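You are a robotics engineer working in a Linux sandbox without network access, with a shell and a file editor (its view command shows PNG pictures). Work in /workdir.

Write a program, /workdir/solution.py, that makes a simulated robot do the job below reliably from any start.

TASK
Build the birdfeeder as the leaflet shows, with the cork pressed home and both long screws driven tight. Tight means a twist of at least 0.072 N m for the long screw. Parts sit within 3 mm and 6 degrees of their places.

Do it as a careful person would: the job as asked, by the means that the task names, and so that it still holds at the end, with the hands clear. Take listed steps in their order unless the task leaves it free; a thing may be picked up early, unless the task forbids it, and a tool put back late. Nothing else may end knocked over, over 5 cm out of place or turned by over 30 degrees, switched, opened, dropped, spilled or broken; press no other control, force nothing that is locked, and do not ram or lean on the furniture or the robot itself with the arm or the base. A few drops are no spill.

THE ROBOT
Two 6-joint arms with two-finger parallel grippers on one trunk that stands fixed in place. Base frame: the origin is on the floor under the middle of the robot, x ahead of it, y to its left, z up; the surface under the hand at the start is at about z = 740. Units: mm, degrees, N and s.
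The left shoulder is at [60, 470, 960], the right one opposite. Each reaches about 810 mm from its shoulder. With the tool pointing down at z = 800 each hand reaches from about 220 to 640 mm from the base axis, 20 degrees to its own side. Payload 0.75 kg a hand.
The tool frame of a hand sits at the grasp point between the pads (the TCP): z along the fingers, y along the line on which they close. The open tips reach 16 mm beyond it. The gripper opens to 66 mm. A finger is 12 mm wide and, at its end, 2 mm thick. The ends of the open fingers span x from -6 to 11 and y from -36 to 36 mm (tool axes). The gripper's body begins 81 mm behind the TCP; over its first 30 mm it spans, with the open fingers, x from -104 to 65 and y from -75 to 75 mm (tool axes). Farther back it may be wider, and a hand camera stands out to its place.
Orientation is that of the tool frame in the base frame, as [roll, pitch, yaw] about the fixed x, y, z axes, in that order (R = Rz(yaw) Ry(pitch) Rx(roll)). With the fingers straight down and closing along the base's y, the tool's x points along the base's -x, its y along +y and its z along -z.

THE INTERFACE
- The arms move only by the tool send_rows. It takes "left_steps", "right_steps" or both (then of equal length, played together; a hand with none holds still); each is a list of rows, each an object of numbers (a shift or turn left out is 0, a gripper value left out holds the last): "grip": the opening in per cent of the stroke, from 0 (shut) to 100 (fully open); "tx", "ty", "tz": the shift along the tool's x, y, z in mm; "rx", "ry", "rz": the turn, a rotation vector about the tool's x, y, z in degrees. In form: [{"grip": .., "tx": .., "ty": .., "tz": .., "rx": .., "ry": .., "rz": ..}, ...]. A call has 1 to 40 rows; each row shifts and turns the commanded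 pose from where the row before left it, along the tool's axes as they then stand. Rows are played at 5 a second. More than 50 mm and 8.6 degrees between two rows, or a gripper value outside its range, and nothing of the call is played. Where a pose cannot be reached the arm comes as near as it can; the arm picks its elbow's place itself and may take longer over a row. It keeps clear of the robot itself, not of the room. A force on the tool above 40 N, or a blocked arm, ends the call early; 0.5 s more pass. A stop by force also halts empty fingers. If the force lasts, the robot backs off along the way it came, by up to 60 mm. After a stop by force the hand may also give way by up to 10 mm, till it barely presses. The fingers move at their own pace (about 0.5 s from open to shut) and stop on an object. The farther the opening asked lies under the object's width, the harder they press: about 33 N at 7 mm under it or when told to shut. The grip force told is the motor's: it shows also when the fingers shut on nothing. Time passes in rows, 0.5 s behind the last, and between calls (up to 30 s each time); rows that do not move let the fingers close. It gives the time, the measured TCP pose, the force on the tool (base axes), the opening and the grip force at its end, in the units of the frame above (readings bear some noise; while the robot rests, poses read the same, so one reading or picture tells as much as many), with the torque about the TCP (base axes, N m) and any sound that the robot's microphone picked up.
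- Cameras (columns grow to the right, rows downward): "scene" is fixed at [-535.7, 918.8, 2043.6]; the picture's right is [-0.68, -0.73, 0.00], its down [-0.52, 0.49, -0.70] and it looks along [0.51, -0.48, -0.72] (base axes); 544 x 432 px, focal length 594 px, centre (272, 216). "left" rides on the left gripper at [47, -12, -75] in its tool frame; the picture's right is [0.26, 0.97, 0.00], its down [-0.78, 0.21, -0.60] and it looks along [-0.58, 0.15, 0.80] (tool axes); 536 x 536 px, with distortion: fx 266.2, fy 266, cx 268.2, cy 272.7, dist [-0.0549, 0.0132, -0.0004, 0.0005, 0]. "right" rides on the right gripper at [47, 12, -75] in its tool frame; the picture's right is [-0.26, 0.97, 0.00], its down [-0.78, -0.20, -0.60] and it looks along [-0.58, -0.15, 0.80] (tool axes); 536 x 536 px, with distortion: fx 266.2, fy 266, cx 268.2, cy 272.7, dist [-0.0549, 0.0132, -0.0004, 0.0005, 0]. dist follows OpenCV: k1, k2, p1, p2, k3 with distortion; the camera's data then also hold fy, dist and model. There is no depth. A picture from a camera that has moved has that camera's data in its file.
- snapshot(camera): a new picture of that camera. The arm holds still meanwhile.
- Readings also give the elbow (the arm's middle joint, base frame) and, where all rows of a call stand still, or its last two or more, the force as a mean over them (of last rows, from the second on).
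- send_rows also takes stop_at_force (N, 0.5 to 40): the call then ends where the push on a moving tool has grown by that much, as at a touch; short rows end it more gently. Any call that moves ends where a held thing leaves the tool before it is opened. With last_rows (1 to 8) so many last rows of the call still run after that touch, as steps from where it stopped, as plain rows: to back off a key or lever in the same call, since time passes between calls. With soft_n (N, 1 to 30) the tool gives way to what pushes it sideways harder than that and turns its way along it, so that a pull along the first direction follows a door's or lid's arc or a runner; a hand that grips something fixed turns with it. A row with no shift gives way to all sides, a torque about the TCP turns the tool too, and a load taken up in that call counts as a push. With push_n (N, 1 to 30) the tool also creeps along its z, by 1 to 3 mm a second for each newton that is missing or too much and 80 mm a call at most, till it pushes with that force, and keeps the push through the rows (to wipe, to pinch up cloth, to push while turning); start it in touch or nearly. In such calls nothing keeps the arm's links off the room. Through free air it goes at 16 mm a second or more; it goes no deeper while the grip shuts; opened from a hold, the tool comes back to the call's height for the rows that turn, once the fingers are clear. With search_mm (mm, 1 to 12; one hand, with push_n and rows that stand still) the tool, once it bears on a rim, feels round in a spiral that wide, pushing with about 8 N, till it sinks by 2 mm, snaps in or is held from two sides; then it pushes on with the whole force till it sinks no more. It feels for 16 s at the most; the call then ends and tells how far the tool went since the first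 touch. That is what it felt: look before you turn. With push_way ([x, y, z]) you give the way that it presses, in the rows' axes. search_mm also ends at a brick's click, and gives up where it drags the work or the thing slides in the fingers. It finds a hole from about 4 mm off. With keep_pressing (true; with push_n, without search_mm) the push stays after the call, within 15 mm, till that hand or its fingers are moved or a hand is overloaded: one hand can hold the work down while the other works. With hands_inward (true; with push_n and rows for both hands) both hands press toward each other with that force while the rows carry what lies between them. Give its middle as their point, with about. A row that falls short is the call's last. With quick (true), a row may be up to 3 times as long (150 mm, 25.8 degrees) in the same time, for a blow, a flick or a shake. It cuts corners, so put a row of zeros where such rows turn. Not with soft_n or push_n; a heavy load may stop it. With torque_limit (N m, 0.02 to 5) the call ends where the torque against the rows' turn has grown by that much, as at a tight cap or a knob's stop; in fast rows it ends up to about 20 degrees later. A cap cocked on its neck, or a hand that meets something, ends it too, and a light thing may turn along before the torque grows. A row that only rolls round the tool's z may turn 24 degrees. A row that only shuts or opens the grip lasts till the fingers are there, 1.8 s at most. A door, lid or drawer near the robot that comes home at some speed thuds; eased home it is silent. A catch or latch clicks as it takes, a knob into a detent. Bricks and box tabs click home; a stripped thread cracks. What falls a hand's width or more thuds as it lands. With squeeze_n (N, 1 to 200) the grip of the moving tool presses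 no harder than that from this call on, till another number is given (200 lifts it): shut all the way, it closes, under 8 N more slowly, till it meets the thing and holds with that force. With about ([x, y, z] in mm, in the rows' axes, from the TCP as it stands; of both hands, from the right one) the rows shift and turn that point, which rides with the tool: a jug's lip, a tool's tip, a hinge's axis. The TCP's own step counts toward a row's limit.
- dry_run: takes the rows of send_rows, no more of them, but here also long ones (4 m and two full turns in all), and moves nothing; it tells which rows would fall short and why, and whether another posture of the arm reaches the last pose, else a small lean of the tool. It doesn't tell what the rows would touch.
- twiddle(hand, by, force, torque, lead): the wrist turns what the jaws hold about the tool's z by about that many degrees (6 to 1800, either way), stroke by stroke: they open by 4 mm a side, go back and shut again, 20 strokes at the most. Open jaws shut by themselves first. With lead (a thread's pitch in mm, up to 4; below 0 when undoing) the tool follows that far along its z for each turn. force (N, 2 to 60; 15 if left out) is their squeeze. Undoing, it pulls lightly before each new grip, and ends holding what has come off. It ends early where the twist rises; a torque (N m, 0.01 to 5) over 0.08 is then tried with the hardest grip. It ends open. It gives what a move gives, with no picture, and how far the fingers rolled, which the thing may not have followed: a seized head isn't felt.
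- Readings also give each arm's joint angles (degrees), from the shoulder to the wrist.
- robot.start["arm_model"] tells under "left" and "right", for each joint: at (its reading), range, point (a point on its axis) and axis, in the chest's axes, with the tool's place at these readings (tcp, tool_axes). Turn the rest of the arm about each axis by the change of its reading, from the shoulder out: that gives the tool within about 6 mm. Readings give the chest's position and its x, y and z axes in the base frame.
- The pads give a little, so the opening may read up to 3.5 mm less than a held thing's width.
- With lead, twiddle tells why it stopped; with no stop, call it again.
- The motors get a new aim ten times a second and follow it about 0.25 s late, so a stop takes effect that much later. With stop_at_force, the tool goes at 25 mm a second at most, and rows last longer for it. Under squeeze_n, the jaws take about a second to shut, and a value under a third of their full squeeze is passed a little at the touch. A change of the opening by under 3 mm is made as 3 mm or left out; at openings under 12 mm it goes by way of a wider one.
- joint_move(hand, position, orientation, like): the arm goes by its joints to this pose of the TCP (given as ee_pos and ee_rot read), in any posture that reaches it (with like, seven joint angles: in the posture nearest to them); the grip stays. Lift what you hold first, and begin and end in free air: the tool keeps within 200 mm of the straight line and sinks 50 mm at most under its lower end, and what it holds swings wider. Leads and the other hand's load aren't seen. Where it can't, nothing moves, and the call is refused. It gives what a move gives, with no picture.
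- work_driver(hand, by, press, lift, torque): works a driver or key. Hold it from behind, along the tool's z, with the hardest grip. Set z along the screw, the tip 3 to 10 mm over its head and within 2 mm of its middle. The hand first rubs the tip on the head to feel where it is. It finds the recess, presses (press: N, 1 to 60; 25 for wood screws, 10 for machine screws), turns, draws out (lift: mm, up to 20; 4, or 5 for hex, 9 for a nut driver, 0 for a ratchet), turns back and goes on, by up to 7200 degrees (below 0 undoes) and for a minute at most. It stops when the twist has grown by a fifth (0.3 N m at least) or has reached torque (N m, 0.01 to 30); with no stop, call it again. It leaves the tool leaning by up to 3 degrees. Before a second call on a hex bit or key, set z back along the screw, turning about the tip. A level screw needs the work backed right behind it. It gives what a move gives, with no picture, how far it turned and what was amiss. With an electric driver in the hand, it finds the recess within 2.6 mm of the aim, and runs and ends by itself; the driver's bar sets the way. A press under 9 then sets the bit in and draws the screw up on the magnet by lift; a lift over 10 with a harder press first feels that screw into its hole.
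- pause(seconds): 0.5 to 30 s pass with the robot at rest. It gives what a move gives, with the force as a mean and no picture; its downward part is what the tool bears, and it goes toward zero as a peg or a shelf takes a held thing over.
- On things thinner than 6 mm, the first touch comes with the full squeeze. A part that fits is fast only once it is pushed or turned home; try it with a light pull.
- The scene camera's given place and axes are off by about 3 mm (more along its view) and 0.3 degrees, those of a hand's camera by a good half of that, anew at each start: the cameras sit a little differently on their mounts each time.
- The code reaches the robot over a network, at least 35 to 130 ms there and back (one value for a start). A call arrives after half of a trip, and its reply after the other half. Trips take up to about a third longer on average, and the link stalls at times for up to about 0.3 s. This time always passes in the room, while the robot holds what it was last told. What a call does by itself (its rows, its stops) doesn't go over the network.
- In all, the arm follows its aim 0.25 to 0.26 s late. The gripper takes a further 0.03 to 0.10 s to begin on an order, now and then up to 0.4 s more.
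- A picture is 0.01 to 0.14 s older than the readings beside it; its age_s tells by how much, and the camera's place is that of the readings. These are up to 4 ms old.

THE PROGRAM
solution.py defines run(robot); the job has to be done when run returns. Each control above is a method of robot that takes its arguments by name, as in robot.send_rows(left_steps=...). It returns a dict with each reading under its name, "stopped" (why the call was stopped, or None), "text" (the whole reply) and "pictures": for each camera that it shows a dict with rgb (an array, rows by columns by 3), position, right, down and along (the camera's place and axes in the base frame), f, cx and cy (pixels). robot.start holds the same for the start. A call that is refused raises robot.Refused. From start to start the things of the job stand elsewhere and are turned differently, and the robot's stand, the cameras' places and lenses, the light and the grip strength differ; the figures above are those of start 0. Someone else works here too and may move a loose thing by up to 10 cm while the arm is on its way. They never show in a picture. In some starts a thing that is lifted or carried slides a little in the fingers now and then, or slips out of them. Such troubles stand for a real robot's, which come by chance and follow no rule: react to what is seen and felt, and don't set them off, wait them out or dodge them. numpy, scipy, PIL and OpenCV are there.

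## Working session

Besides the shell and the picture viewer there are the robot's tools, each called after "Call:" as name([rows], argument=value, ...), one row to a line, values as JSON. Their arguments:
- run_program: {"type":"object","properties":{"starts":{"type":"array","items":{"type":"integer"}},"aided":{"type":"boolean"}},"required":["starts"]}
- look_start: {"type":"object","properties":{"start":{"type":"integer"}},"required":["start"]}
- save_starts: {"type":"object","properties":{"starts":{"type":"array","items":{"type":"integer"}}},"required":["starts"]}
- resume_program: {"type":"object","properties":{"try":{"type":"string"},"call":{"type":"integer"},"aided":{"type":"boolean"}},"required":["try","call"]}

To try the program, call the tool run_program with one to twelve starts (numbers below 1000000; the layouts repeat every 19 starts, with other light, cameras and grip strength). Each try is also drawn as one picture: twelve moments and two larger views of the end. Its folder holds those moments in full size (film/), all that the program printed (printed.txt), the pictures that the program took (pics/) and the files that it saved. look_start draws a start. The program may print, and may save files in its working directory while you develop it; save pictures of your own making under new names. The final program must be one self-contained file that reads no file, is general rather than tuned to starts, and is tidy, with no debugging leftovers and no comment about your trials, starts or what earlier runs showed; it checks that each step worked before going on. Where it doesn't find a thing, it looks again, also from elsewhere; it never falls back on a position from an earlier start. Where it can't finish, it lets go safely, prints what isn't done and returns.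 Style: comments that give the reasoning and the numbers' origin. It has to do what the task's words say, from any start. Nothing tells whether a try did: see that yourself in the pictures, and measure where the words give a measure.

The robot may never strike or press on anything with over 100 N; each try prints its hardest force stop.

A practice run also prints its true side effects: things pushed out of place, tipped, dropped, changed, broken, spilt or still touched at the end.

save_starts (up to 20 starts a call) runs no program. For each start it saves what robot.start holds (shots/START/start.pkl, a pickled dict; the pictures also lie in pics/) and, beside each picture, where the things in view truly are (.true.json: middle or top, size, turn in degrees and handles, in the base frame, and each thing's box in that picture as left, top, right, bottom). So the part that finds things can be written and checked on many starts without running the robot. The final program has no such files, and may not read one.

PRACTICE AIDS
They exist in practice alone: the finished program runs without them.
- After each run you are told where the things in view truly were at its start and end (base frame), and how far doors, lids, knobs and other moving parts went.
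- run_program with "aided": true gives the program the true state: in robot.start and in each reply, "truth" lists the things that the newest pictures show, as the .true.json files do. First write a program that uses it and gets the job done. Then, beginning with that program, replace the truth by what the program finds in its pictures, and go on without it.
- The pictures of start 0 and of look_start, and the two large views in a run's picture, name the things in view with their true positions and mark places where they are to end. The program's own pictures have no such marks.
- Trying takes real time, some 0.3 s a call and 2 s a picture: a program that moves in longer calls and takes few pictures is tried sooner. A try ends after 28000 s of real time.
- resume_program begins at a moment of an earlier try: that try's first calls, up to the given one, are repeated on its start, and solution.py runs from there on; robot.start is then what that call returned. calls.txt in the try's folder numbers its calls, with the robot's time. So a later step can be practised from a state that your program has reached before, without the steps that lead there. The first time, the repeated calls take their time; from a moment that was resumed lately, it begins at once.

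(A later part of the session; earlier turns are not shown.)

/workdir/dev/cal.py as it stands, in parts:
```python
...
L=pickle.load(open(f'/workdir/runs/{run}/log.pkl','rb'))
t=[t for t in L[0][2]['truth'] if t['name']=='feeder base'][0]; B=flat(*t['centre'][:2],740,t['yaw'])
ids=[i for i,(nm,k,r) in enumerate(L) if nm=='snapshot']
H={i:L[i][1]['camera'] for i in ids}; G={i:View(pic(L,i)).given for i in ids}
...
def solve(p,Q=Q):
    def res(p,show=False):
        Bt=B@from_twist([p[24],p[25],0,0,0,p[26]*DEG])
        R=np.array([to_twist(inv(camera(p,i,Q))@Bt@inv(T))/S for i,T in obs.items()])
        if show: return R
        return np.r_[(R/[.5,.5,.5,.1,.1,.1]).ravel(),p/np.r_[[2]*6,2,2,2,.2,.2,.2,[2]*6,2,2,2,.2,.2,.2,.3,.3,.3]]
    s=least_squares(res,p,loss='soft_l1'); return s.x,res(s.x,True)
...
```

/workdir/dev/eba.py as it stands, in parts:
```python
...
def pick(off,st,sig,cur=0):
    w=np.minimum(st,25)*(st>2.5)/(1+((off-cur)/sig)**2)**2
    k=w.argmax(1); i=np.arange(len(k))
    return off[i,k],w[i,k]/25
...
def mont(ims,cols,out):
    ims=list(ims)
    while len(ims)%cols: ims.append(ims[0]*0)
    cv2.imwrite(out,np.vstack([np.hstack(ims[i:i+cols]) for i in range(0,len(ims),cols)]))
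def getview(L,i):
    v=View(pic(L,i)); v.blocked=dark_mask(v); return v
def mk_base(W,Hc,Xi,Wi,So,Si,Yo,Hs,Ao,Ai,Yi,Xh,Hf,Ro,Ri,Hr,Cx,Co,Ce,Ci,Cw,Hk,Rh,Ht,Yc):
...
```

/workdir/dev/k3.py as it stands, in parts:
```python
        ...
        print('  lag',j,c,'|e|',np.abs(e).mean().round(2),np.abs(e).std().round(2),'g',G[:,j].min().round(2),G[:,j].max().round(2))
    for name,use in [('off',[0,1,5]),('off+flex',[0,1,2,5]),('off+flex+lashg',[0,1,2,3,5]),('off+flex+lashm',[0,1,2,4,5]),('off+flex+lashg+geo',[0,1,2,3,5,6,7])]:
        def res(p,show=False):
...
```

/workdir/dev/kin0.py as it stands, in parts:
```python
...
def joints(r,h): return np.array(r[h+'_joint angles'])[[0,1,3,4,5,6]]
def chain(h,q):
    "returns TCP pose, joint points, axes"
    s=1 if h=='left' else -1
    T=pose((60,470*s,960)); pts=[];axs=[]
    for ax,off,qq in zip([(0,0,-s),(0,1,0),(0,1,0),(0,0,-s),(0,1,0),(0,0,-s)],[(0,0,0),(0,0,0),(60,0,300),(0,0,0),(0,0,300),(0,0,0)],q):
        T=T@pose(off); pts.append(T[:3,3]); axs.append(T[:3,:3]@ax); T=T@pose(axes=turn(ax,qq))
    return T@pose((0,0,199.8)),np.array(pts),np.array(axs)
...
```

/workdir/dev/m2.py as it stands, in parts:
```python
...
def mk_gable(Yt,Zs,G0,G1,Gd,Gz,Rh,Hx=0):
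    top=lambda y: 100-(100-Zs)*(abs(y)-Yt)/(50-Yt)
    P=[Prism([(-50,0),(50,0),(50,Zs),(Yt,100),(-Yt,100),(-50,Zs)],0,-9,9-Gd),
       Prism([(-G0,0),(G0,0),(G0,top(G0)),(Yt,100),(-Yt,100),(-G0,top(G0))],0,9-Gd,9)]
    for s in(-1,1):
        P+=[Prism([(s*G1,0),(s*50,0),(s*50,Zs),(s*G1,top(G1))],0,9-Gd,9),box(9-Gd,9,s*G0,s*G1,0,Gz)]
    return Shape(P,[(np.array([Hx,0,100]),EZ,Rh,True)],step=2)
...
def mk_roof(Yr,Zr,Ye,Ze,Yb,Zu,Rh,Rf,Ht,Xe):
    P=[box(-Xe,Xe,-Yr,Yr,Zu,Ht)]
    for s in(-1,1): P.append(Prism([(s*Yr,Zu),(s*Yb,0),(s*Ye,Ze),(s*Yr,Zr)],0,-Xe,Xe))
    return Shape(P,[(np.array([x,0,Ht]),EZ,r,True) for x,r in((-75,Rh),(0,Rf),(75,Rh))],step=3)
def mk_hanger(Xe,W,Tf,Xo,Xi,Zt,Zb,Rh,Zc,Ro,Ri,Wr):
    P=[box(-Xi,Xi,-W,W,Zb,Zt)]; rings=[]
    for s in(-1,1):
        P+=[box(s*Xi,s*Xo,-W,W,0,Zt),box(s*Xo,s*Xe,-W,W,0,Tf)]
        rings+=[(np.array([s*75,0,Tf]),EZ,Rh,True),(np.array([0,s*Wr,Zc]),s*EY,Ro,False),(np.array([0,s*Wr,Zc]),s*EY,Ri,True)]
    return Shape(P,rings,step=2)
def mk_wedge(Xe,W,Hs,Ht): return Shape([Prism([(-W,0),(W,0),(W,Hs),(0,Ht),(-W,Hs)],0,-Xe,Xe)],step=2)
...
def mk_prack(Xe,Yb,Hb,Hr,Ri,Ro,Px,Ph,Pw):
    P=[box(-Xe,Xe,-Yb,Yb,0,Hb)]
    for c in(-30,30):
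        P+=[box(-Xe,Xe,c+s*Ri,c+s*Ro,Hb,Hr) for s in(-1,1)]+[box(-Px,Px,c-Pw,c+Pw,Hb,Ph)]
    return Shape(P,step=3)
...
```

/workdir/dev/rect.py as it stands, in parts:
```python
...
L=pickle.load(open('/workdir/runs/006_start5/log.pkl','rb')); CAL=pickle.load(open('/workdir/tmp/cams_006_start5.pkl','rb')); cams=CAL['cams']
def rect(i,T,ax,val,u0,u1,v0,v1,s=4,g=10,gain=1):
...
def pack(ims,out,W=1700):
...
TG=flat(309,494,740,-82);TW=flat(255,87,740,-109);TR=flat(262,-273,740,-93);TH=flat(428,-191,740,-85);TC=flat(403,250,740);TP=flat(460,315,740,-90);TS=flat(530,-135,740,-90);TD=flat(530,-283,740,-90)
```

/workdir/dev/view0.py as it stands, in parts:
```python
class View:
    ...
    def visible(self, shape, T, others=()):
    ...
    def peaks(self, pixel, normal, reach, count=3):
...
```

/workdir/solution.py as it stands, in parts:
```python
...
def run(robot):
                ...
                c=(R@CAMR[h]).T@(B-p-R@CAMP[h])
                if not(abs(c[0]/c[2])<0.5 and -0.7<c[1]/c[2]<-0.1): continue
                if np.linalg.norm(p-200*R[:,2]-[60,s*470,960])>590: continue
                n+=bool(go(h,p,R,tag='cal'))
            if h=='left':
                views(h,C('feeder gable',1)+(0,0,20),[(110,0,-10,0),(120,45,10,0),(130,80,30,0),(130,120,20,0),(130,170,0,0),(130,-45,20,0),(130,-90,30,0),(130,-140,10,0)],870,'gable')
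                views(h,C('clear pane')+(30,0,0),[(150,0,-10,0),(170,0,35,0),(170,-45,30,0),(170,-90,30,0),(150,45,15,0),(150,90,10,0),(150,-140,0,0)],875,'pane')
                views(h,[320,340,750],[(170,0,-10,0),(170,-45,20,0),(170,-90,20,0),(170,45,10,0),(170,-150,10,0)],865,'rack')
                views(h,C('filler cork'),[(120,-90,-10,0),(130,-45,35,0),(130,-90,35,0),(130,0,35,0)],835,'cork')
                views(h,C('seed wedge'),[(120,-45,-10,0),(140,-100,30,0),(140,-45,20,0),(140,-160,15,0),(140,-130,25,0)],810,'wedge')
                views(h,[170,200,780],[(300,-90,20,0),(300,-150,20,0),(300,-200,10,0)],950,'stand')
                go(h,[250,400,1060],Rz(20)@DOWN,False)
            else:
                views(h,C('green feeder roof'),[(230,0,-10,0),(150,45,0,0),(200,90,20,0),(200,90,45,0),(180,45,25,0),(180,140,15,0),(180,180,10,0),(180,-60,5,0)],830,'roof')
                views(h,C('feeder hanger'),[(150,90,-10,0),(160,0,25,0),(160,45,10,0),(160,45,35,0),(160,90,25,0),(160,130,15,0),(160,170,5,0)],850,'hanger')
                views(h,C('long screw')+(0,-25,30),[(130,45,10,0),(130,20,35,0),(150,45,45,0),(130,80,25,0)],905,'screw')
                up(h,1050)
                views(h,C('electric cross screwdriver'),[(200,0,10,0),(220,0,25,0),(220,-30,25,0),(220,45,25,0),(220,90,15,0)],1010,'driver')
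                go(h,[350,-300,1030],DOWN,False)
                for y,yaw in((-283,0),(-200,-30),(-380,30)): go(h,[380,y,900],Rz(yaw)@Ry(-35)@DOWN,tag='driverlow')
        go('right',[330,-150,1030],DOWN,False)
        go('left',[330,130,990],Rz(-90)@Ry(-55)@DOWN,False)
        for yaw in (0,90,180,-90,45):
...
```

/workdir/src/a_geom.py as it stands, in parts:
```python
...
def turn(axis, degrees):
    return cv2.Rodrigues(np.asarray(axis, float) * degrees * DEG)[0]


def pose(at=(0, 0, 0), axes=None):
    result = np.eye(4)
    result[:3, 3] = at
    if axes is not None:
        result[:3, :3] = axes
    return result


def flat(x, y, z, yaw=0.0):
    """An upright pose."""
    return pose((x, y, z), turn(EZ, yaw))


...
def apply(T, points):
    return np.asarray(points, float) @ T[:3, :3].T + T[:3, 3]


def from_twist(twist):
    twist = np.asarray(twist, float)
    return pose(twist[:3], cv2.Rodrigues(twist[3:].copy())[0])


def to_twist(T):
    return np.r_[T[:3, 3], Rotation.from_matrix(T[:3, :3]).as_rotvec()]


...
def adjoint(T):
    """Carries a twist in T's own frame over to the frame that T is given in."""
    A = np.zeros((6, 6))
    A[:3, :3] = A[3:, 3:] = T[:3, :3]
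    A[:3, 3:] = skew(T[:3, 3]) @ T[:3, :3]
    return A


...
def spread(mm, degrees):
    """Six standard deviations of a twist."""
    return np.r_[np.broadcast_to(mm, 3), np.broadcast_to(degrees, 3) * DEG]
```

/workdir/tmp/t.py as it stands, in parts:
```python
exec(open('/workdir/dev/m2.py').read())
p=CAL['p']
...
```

View /workdir/tmp/a.png

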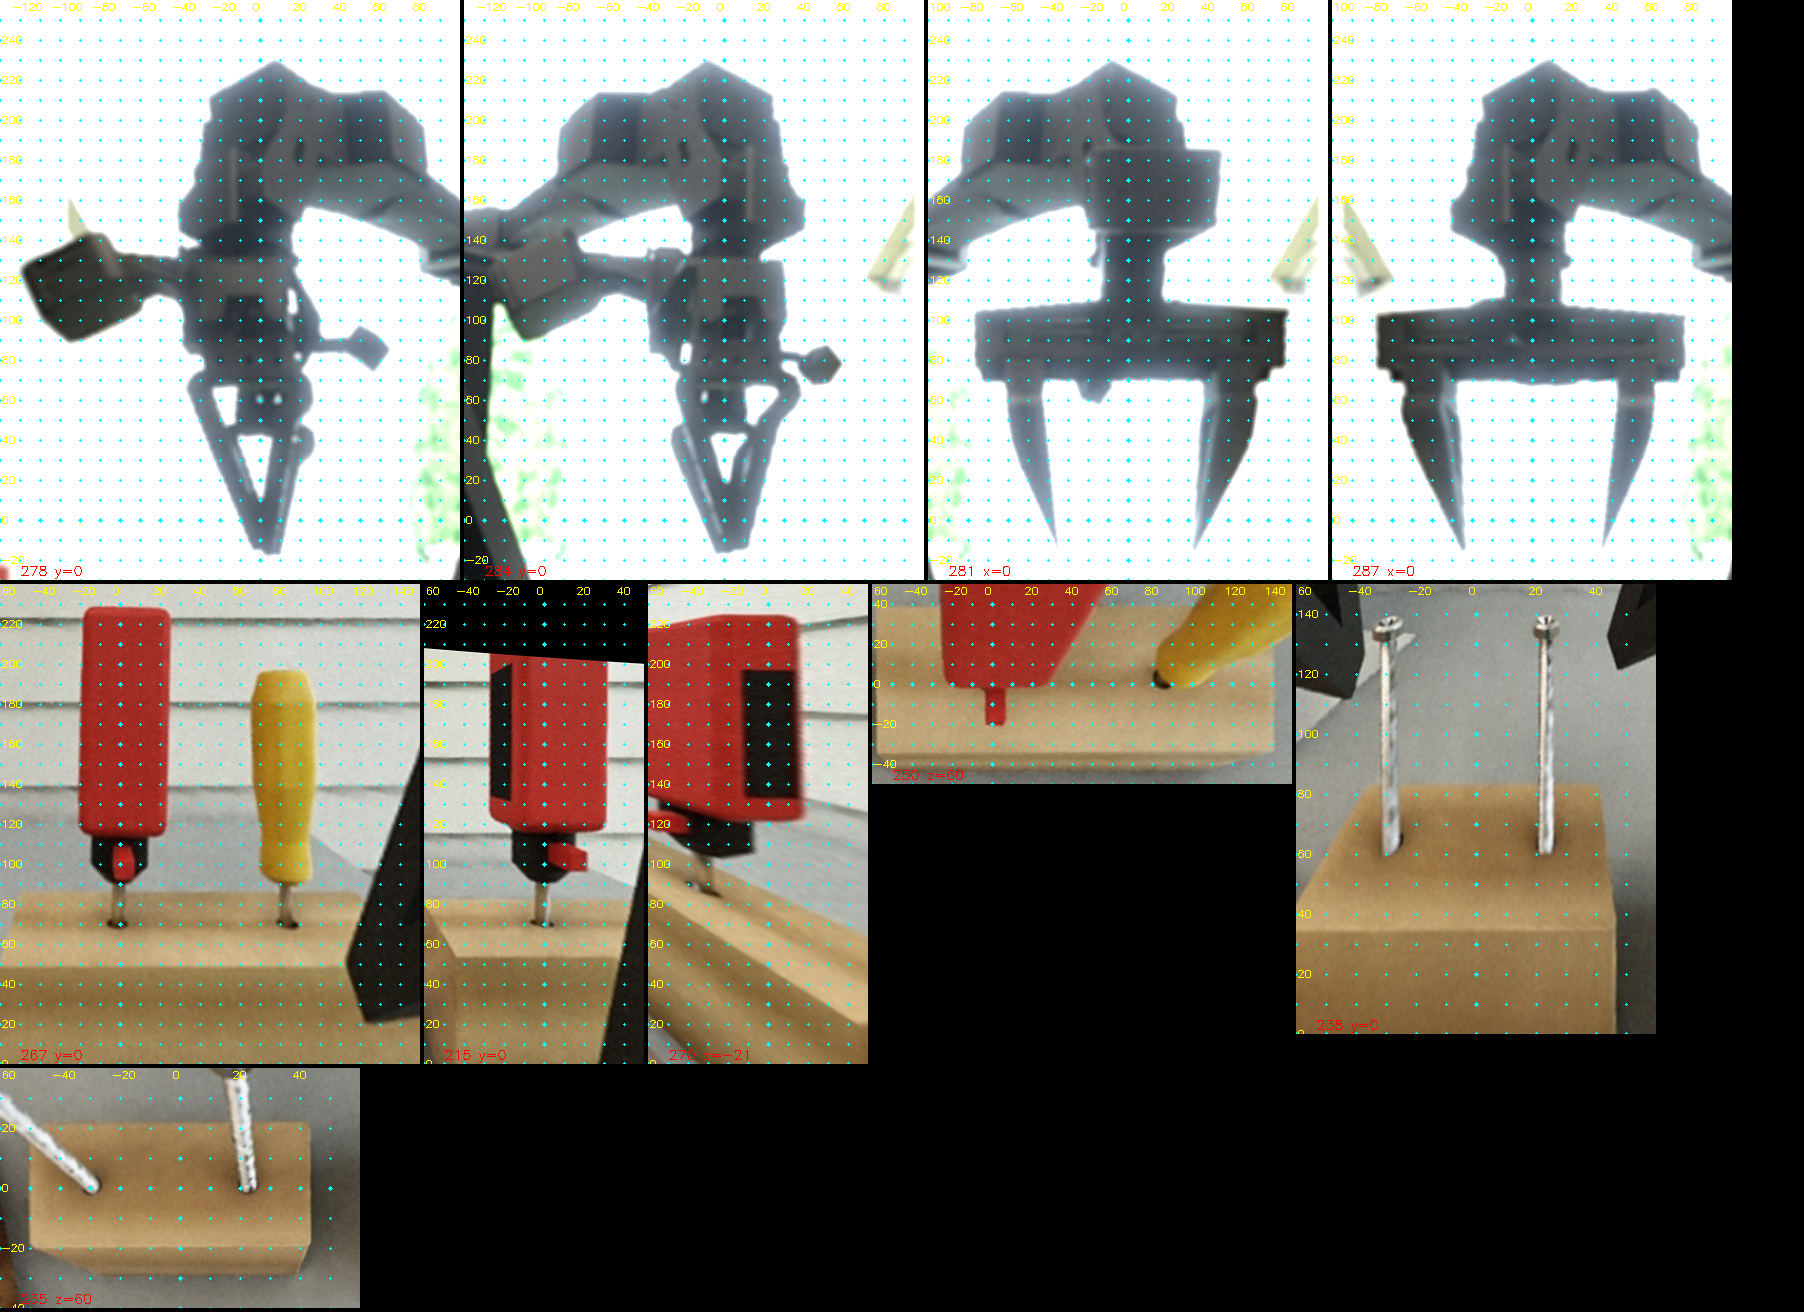

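```bash
cd /workdir && export OMP_NUM_THREADS=1 OPENBLAS_NUM_THREADS=1 && cat > dev/k4.py <<'EOF'
exec(open('/workdir/dev/m2.py').read())
from scipy.optimize import least_squares
import os
ids=[i for i,(nm,k,r) in enumerate(L) if nm=='snapshot']
H={i:L[i][1]['camera'] for i in ids}; G={i:View(pic(L,i)).given for i in ids}; Mn=CAL['Mn']
Q={i:ik(H[i],G[i]@inv(Mn[H[i]]),joints(L[i-1][2],H[i])) for i in ids}
parts={'base':(mk_base(**BASEP),flat(443,48,740,-79),(-2,3)),
'gable':(mk_gable(22,87,34,38.4,6,22.6,3.35),TG,0),'gable2':(mk_gable(22,87,34,38.4,6,22.6,3.35),flat(473,521,740,-72),0),'wedge':(mk_wedge(59,20,13,32),TW,0),
'prack':(mk_prack(84.8,49.7,7.6,28,2.4,10,71.4,76,1.5),flat(490,315,740,-90),0),
'roof':(mk_roof(22,31.1,74,6.7,72,24,3.7,13.5,42,110),TR,0),'hanger':(mk_hanger(88,12,2.4,62.5,60.5,37.6,35.6,3.5,49.7,12.5,7.9,2.4),TH,0)}
if not os.path.exists('tmp/obs6.pkl'):
    obs=[]
    for i in ids:
        if i>275: continue
        v=getview(L,i)
        for n,(sh,T,_) in parts.items():
            if n=='roof' and i<189: continue
            off=flat(1.5,3.6,0) if H[i]=='left' else flat(5,3.5,0)
            T0=inv(cams[i])@off@T
            if np.linalg.norm(T0[:3,3])>420: continue
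            oth=[(s,inv(cams[i])@off@t) for m,(s,t,_) in parts.items() if m!=n]
            rows=v.visible(sh,T0,oth)
            if len(rows)<120: continue
            Tn=fit(v,sh,T0,np.diag(1/spread(3,1)**2),(3,2,1.5,1,.7,.5,.5),oth)
            rows=v.visible(sh,Tn,oth); px,nn,sc,Gm,J=jac(v,rows,Tn); o,st=v.peaks(px,nn,2); o,w=pick(o,st,.5); q=w.mean()
            w=w*np.minimum(1,sc*sh.step/4)
            if q>0.4: obs.append((i,n,Tn,J.T@(w[:,None]*J)/0.6**2,q))
    pickle.dump(obs,open('tmp/obs6.pkl','wb'))
obs=pickle.load(open('tmp/obs6.pkl','rb'))
from collections import Counter; print(Counter((H[o[0]],o[1]) for o in obs))
S=np.array([1,1,1,DEG,DEG,DEG]); names=list(parts)
def grav(h,q):
    T,p,a=chain(h,q)
    ms=[(0.8,(p[1]+p[2])/2,2),(0.6,(p[2]+p[4])/2,4),(0.9,apply(T,[0,0,-120]),6)]
    tau=np.zeros(6)
    for m,c,n in ms: tau[:n]+=(np.cross(c-p[:n],[0,0,-9.81*m/1000])*a[:n]).sum(1)
    return tau
GV={i:grav(H[i],Q[i]) for i in ids}
def chain2(h,q,d):
    s=1 if h=='left' else -1
    T=pose((60,470*s,960))
    for ax,off,qq in zip([(0,0,-s),(0,1,0),(0,1,0),(0,0,-s),(0,1,0),(0,0,-s)],[(0,0,0),(0,0,0),(60+d[0],d[3],300+d[1]),(0,0,0),(d[4],d[5],300+d[2]),(0,0,0)],q):
        T=T@pose(off)@pose(axes=turn(ax,qq))
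    return T@pose((0,0,199.8))
for h in('left','right'):
  O=[o for o in obs if H[o[0]]==h]
  W=[np.linalg.cholesky(np.linalg.inv(np.linalg.inv(o[3]+1e-6*np.eye(6))+adjoint(inv(o[2]))@np.diag(spread(.4,.07)**2)@adjoint(inv(o[2])).T)).T for o in O]
  for name,use,ps in [('off',[0,1],.3),('off free',[0,1],10),('off+mount',[0,1,2],.3),('off+flex',[0,1,3],.3),('off+links',[0,1,4],.3),('off+gain',[0,1,5],.3),('all',[0,1,2,3,4,5],.3)]:
    def res(p,show=False):
        P=np.zeros((6,6)); P[use]=p[:6*len(use)].reshape(-1,6); X=p[6*len(use):].reshape(-1,3); R=[];E=[];C={}
        Sh=pose((60,470 if h=='left' else -470,960))
        for o,w in zip(O,W):
            i=o[0]
            if i not in C: C[i]=Sh@from_twist(P[2]*S)@inv(Sh)@chain2(h,Q[i]+P[0]+P[3]*GV[i]+P[5]*Q[i]/100,P[4])@Mn[h]@from_twist(P[1]*S)
            x=X[names.index(o[1])]; B=flat(x[0],x[1],0)@parts[o[1]][1]@flat(0,0,0,x[2])
            e=to_twist(inv(o[2])@inv(C[i])@B); R.append(w@e); E.append(e/S)
        if show: return np.array(R),np.array(E),P,X
        pr=P/np.array([[3]*6,[2,2,2,.3,.3,.3],[5,5,5,1,1,1],[1]*6,[3]*6,[1]*6])
        return np.r_[np.ravel(R),pr[use].ravel(),(X/[ps,ps,ps]).ravel()]
    s=least_squares(res,np.zeros(6*len(use)+3*len(names)),loss='soft_l1',x_scale='jac',max_nfev=15); R,E,P,X=res(s.x,True)
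    print(h,name,'chi',np.sqrt((R**2).mean()).round(2),'mad',1.48*np.median(abs(E),0),'maxX',abs(X).max(0))
    for u in use: print('      ',u,P[u])
EOF
time python dev/k4.py
```

```text
Counter({('left', 'prack'): 22, ('right', 'base'): 22, ('left', 'base'): 19, ('left', 'wedge'): 15, ('left', 'gable'): 11, ('right', 'hanger'): 10, ('right', 'wedge'): 8, ('right', 'roof'): 8, ('left', 'gable2'): 5, ('left', 'hanger'): 2})
left off chi 1.81 mad [0.73 0.94 0.67 0.36 0.21 0.17] maxX [0.66 1.56 0.53]
       0 [ 0.17  0.04  0.05 -0.99 -0.44 -2.05]
       1 [-0.24  0.87  0.08 -0.04 -0.23  0.79]
left off free chi 1.91 mad [0.9  1.25 0.61 0.31 0.25 0.16] maxX [4.32 3.51 0.95]
       0 [ 0.09  0.05  0.06 -1.04 -0.45 -1.76]
       1 [-0.34  0.93  0.06 -0.06 -0.18  0.79]
left off+mount chi 1.68 mad [0.71 1.06 0.59 0.26 0.18 0.15] maxX [0.53 1.18 0.52]
       0 [ 0.09  0.01  0.05 -0.94 -0.44 -2.08]
       1 [-0.    0.77  0.06 -0.07 -0.29  0.75]
       2 [-0.45 -0.99 -0.08  0.18 -0.1  -0.09]
left off+flex chi 1.78 mad [0.73 1.01 0.64 0.36 0.2  0.16] maxX [0.68 1.53 0.52]
       0 [ 0.18  0.03  0.04 -1.   -0.45 -2.07]
       1 [-0.2   0.91 -0.02 -0.03 -0.23  0.79]
       3 [-0.    0.01  0.   -0.14  0.02 -0.  ]
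left off+links chi 1.7 mad [0.69 0.93 0.57 0.34 0.19 0.14] maxX [0.53 1.48 0.48]
       0 [ 0.15  0.06  0.06 -1.04 -0.48 -2.11]
       1 [-0.1   0.8   0.16 -0.03 -0.24  0.77]
       4 [ 0.01  0.43 -0.17 -0.73  0.12  0.13]
left off+gain chi 1.4 mad [0.49 0.42 0.5  0.25 0.19 0.1 ] maxX [0.45 0.8  0.35]
       0 [ 0.42 -0.    0.21 -1.15 -0.82 -2.86]
       1 [-0.17  1.89 -0.62 -0.06  0.14  0.14]
       5 [-0.09  0.25  0.08  0.05  0.13 -0.02]
left all chi 1.32 mad [0.43 0.26 0.5  0.17 0.16 0.07] maxX [0.2  0.58 0.36]
       0 [ 0.15  0.16  0.05 -1.07 -0.78 -2.49]
       1 [ 0.22  1.55 -0.38 -0.05 -0.16  0.46]
       2 [ 0.04 -0.99 -0.21  0.04 -0.24 -0.14]
       3 [-0.   -0.01  0.02 -0.06  0.    0.  ]
       4 [ 0.7  -0.11 -0.8  -0.06 -0.09 -0.04]
       5 [ 0.03  0.24  0.22 -0.01  0.11 -0.01]
right off chi 1.29 mad [0.47 0.55 0.61 0.17 0.2  0.09] maxX [4.3  7.15 1.07]
       0 [-0.15 -0.37  0.26  3.12 -2.39  1.91]
       1 [ 0.4   0.52 -1.94  0.15 -0.31  0.6 ]
right off free chi 1.17 mad [0.42 0.41 0.78 0.15 0.17 0.09] maxX [6.92 6.32 0.86]
       0 [-0.34 -0.21 -0.02  3.07 -2.26  2.71]
       1 [-0.33  0.22 -2.04  0.11  0.13  0.01]
right off+mount chi 1.15 mad [0.49 0.39 0.5  0.18 0.18 0.09] maxX [3.22 1.08 0.8 ]
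       0 [-0.23 -0.13 -0.13  2.98 -2.21  1.81]
       1 [ 0.51  0.15 -1.88  0.09 -0.49  0.7 ]
       2 [-4.35 -4.74  0.09  0.13  0.13 -0.23]
right off+flex chi 1.31 mad [0.58 0.48 0.77 0.19 0.19 0.1 ] maxX [3.95 4.45 0.85]
       0 [-0.3  -0.97  0.8   3.12 -2.33  2.59]
       1 [-0.31 -0.65 -1.97  0.09  0.05  0.1 ]
       3 [ 0.    0.04 -0.05  0.24 -0.29 -0.  ]
right off+links chi 1.84 mad [1.25 1.39 1.04 0.23 0.2  0.15] maxX [4.44 2.59 0.96]
       0 [-0.22 -0.27 -0.19  2.99 -1.95  1.95]
       1 [-0.2  -1.65 -2.97  0.02 -0.41  0.74]
       4 [-1.82 -1.25 -0.97 -0.68  0.37 -0.39]
right off+gain chi 1.24 mad [0.49 0.45 0.65 0.15 0.19 0.11] maxX [4.9  5.75 1.02]
       0 [-0.36 -0.57  0.28  3.09 -2.47  1.83]
       1 [ 0.3  -0.02 -1.84  0.11 -0.37  0.68]
       5 [0.29 0.28 0.1  0.07 0.24 0.04]
right all chi 1.27 mad [0.61 0.4  0.59 0.21 0.19 0.11] maxX [3.03 0.74 0.8 ]
       0 [-0.27 -0.14 -0.06  2.97 -1.56  1.83]
       1 [ 0.46 -0.49 -1.35  0.14 -0.52  0.71]
       2 [-3.5  -3.96 -1.07  0.12  0.12 -0.27]
       3 [ 0.   -0.01 -0.02 -0.54 -0.9   0.  ]
       4 [-1.34 -0.58 -1.24 -0.43 -1.33  0.39]
       5 [ 0.23  0.27 -0.12 -0.34 -0.91 -0.03]
real	1m22.588s
user	1m21.889s
sys	0m0.291s
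```

```bash
cd /workdir && export OMP_NUM_THREADS=1 OPENBLAS_NUM_THREADS=1 && cat > dev/k5.py <<'EOF'
src=open('/workdir/dev/k4.py').read(); exec(src[:src.index("for h in('left','right'):\n  O=")])
def frames(h,q):
    s=1 if h=='left' else -1
    T=pose((60,470*s,960)); F=[]; A=[]
    for ax,off,qq in zip([(0,0,-s),(0,1,0),(0,1,0),(0,0,-s),(0,1,0),(0,0,-s)],[(0,0,0),(0,0,0),(60,0,300),(0,0,0),(0,0,300),(0,0,0)],q):
        T=T@pose(off); F.append(T); A.append(np.r_[0,0,0,ax]*DEG); T=T@pose(axes=turn(ax,qq))
    return T@pose((0,0,199.8)),F,A
p0=CAL['p']
def design(h,O,q0,m0,partpose):
    blocks={}; y=[]; Ws=[]
    for o in O:
        q=o['q']; T,F,A=frames(h,q+q0); C=T@o['Mn']@from_twist(m0*S); B=partpose[o['n']]
        Ai=adjoint(inv(C)); e=to_twist(inv(C)@B@inv(o['T']))   # camera twist needed
        Jq=np.array([Ai@adjoint(f)@a for f,a in zip(F,A)]).T
        Jp=np.zeros((6,3*len(partpose))); k=list(partpose).index(o['n']); Jp[:,3*k:3*k+3]=-(Ai@adjoint(B)*S)[:,[0,1,5]]
        g=grav(h,q)
        d=dict(off=Jq,cam=np.diag(S),mountT=(Ai@adjoint(F[0])*S)[:,:3],mountR=(Ai@adjoint(F[0])*S)[:,3:],flex=Jq*g,lash=Jq*np.tanh(g/.03),gain=Jq*q/100,ecc=np.c_[Jq*np.sin(q*DEG),Jq*np.cos(q*DEG)],ecc2=np.c_[Jq*np.sin(2*q*DEG),Jq*np.cos(2*q*DEG)],
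          linkT=np.hstack([(Ai@adjoint(f)*S)[:,:3] for f in F[1:]]),linkR=np.hstack([(Ai@adjoint(f)*S)[:,3:] for f in F[1:]]),part=Jp)
        for k,v in d.items(): blocks.setdefault(k,[]).append(v)
        y.append(e+Jq@q0+S*m0); Ad=adjoint(o['T']); Ws.append(Ad@np.linalg.inv(o['H']+1e-6*np.eye(6))@Ad.T)
    n=len(O); B={k:np.vstack(v) for k,v in blocks.items()}
    from scipy.linalg import block_diag
    same=np.array([[a['i']==b['i'] for a in O] for b in O])*1.
    K={k:v@v.T for k,v in B.items()}; K['cam']=B['cam'][:,:3]@B['cam'][:,:3].T; K['camR']=B['cam'][:,3:]@B['cam'][:,3:].T
    K['meas']=block_diag(*Ws); K['picT']=np.kron(same,np.diag([1,1,1,0,0,0])); K['picR']=np.kron(same,np.diag([0,0,0,1,1,1])*DEG**2); K['picQ']=K['off']*np.kron(same,np.ones((6,6)))
    return np.concatenate(y),K,B
sets=[]
for h in('left','right'):
    k=12*(h=='right')
    O=[dict(i=o[0],n=o[1],T=o[2],H=o[3],q=Q[o[0]],Mn=Mn[h]) for o in obs if H[o[0]]==h and not(h=='right' and o[1]=='wedge') and o[4]>.5]
    sets.append(('006'+h,)+design(h,O,p0[k:k+6],p0[k+6:k+12],{n:v[1] for n,v in parts.items()}))
from scipy.optimize import minimize
fixed=dict(off=2,cam=1.5,camR=.2,part=.3)
free=dict(mountT=2,mountR=.2,flex=.05,lash=.05,gain=.1,ecc=.1,ecc2=.1,linkT=.5,linkR=.1,meas=1,picT=.3,picR=.05,picQ=.03)
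def nll(x):
    s={**fixed,**dict(zip(free,np.exp(x)))}; t=0; g=np.zeros(len(x))
    for _,y,K,B in sets:
        C=sum(K[k]*v*v for k,v in s.items()); Ci=np.linalg.inv(C); a=Ci@y; t+=.5*y@a+.5*np.linalg.slogdet(C)[1]; M=Ci-np.outer(a,a)
        g+=[(M*K[k]).sum()*s[k]**2 for k in free]
    return t,g
r=minimize(nll,np.log(list(free.values())),jac=True,method='L-BFGS-B',bounds=[(-7,3)]*len(free)); s={**fixed,**dict(zip(free,np.exp(r.x)))}
print(r.fun,{k:round(float(v),3) for k,v in s.items()})
for n,y,K,B in sets:
    a=np.linalg.solve(sum(K[k]*v*v for k,v in s.items()),y); print(n)
    for k in B:
        if s[k]>.01: print('  ',k,B[k].T@a*s[k]**2*(np.array([1,1,1]+[(s['camR']/s['cam'])**2]*3) if k=='cam' else 1))
EOF
time python dev/k5.py
```

```text
Counter({('left', 'prack'): 22, ('right', 'base'): 22, ('left', 'base'): 19, ('left', 'wedge'): 15, ('left', 'gable'): 11, ('right', 'hanger'): 10, ('right', 'wedge'): 8, ('right', 'roof'): 8, ('left', 'gable2'): 5, ('left', 'hanger'): 2})
-1307.096331700455 {'off': 2.0, 'cam': 1.5, 'camR': 0.2, 'part': 0.3, 'mountT': 3.833, 'mountR': 0.184, 'flex': 0.014, 'lash': 0.001, 'gain': 0.108, 'ecc': 0.001, 'ecc2': 0.008, 'linkT': 0.101, 'linkR': 0.036, 'meas': 1.932, 'picT': 0.113, 'picR': 0.001, 'picQ': 0.001}
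006left
   off [ 0.38  0.38 -0.04 -1.1  -0.78 -2.83]
   cam [-0.16  1.58 -0.35 -0.05  0.1   0.11]
   mountT [-1.09 -0.43  0.2 ]
   mountR [ 0.09 -0.29 -0.  ]
   flex [ 0.   -0.01  0.   -0.    0.    0.  ]
   gain [-0.2  -0.01  0.15  0.04  0.11 -0.05]
   linkT [-0.03 -0.    0.    0.01 -0.    0.03 -0.06 -0.    0.01 -0.05  0.07  0.01  0.07  0.07 -0.01]
   linkR [-0.01  0.   -0.   -0.   -0.   -0.02 -0.01 -0.    0.    0.06 -0.    0.    0.03 -0.    0.  ]
   part [ 0.15 -0.34 -0.32 -0.52 -0.11 -0.24 -0.22  0.4   0.12  0.6   0.17  0.25 -0.11  0.09  0.03  0.    0.    0.    0.12  0.12 -0.12]
006right
   off [-0.86 -0.07 -0.13  3.01 -2.35  2.59]
   cam [-0.4  -0.44 -1.38  0.07  0.03  0.06]
   mountT [-8.65 -2.89  1.68]
   mountR [ 0.09  0.17 -0.01]
   flex [ 0.   -0.01 -0.01  0.    0.   -0.  ]
   gain [-0.01  0.08  0.07 -0.01  0.12  0.01]
   linkT [ 0.    0.01  0.    0.    0.01  0.   -0.03  0.01  0.02 -0.05  0.04  0.02  0.03  0.04 -0.  ]
   linkR [-0.02 -0.   -0.    0.03 -0.   -0.05  0.   -0.    0.    0.01 -0.    0.    0.01 -0.    0.  ]
   part [ 0.39 -0.32 -0.38  0.    0.    0.    0.    0.    0.    0.    0.    0.    0.    0.    0.   -0.27  0.34  0.32 -0.22 -0.04 -0.44]
real	0m2.022s
user	0m1.565s
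sys	0m0.277s
```

```bash
cd /workdir && export OMP_NUM_THREADS=1 OPENBLAS_NUM_THREADS=1
cat > tmp/t.py <<'EOF'
exec(open('/workdir/dev/m2.py').read())
import json,glob
T0=flat(0,0,0)
ims=[rect(138,flat(1.5,3.6,0),2,740,100,420,-100,400,s=1,g=50,gain=1.5),rect(141,flat(1.5,3.6,0),2,740,100,420,-100,400,s=1,g=50,gain=1.5)]
for z in (840,860,880):
    ims+=[rect(i,flat(1.5,3.6,0),2,z,0,250,-100,600,s=1,g=50,gain=2.5) for i in(141,144)]
pack(ims,'tmp/a.png',1800)
lay={}
for s in range(19):
    th={}
    for f in glob.glob(f'shots/{s}/pics/*.true.json'):
        for t in json.load(open(f))['things']:
            if 'yaw' in t: th[(t['name'],tuple(t['centre']))]=t
    lay[s]=list(th.values())
pickle.dump(lay,open('tmp/lay.pkl','wb'))
ims=[]
for s,th in lay.items():
    im=np.full((330,440,3),255,np.uint8); f=lambda p:np.c_[220-np.atleast_2d(p)[:,1]*.37,310-np.atleast_2d(p)[:,0]*.4].astype(np.int32)
    for y,r in((470,590),(-470,590),(-470,515)):
        a=np.linspace(0,6.3,100); cv2.polylines(im,[f(np.c_[60+r*np.cos(a),y+r*np.sin(a)])],0,(200,200,200))
    for t in th:
        P=apply(flat(*t['centre'],t['yaw']),np.array([[1,1,0],[1,-1,0],[-1,-1,0],[-1,1,0]])*np.array(t['size'])/2)
        c={'feeder base':(0,60,160),'green feeder roof':(0,160,0),'seed wedge':(0,120,255),'filler cork':(255,0,255),'feeder hanger':(255,0,0)}.get(t['name'],(0,0,0))
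        cv2.polylines(im,[f(P)],1,c)
        if t['name']=='feeder base': cv2.line(im,*map(tuple,f(apply(flat(*t['centre'],t['yaw']),[[-75,0,0],[75,0,0]])).tolist()),c)
    cv2.line(im,*map(tuple,f([[150,600],[150,-600]]).tolist()),(0,0,0))
    cv2.putText(im,str(s),(5,20),0,.7,(0,0,255)); ims.append(im[:270])
mont(ims,4,'tmp/b.png')
EOF
python tmp/t.py
```

```text
(no output)
```

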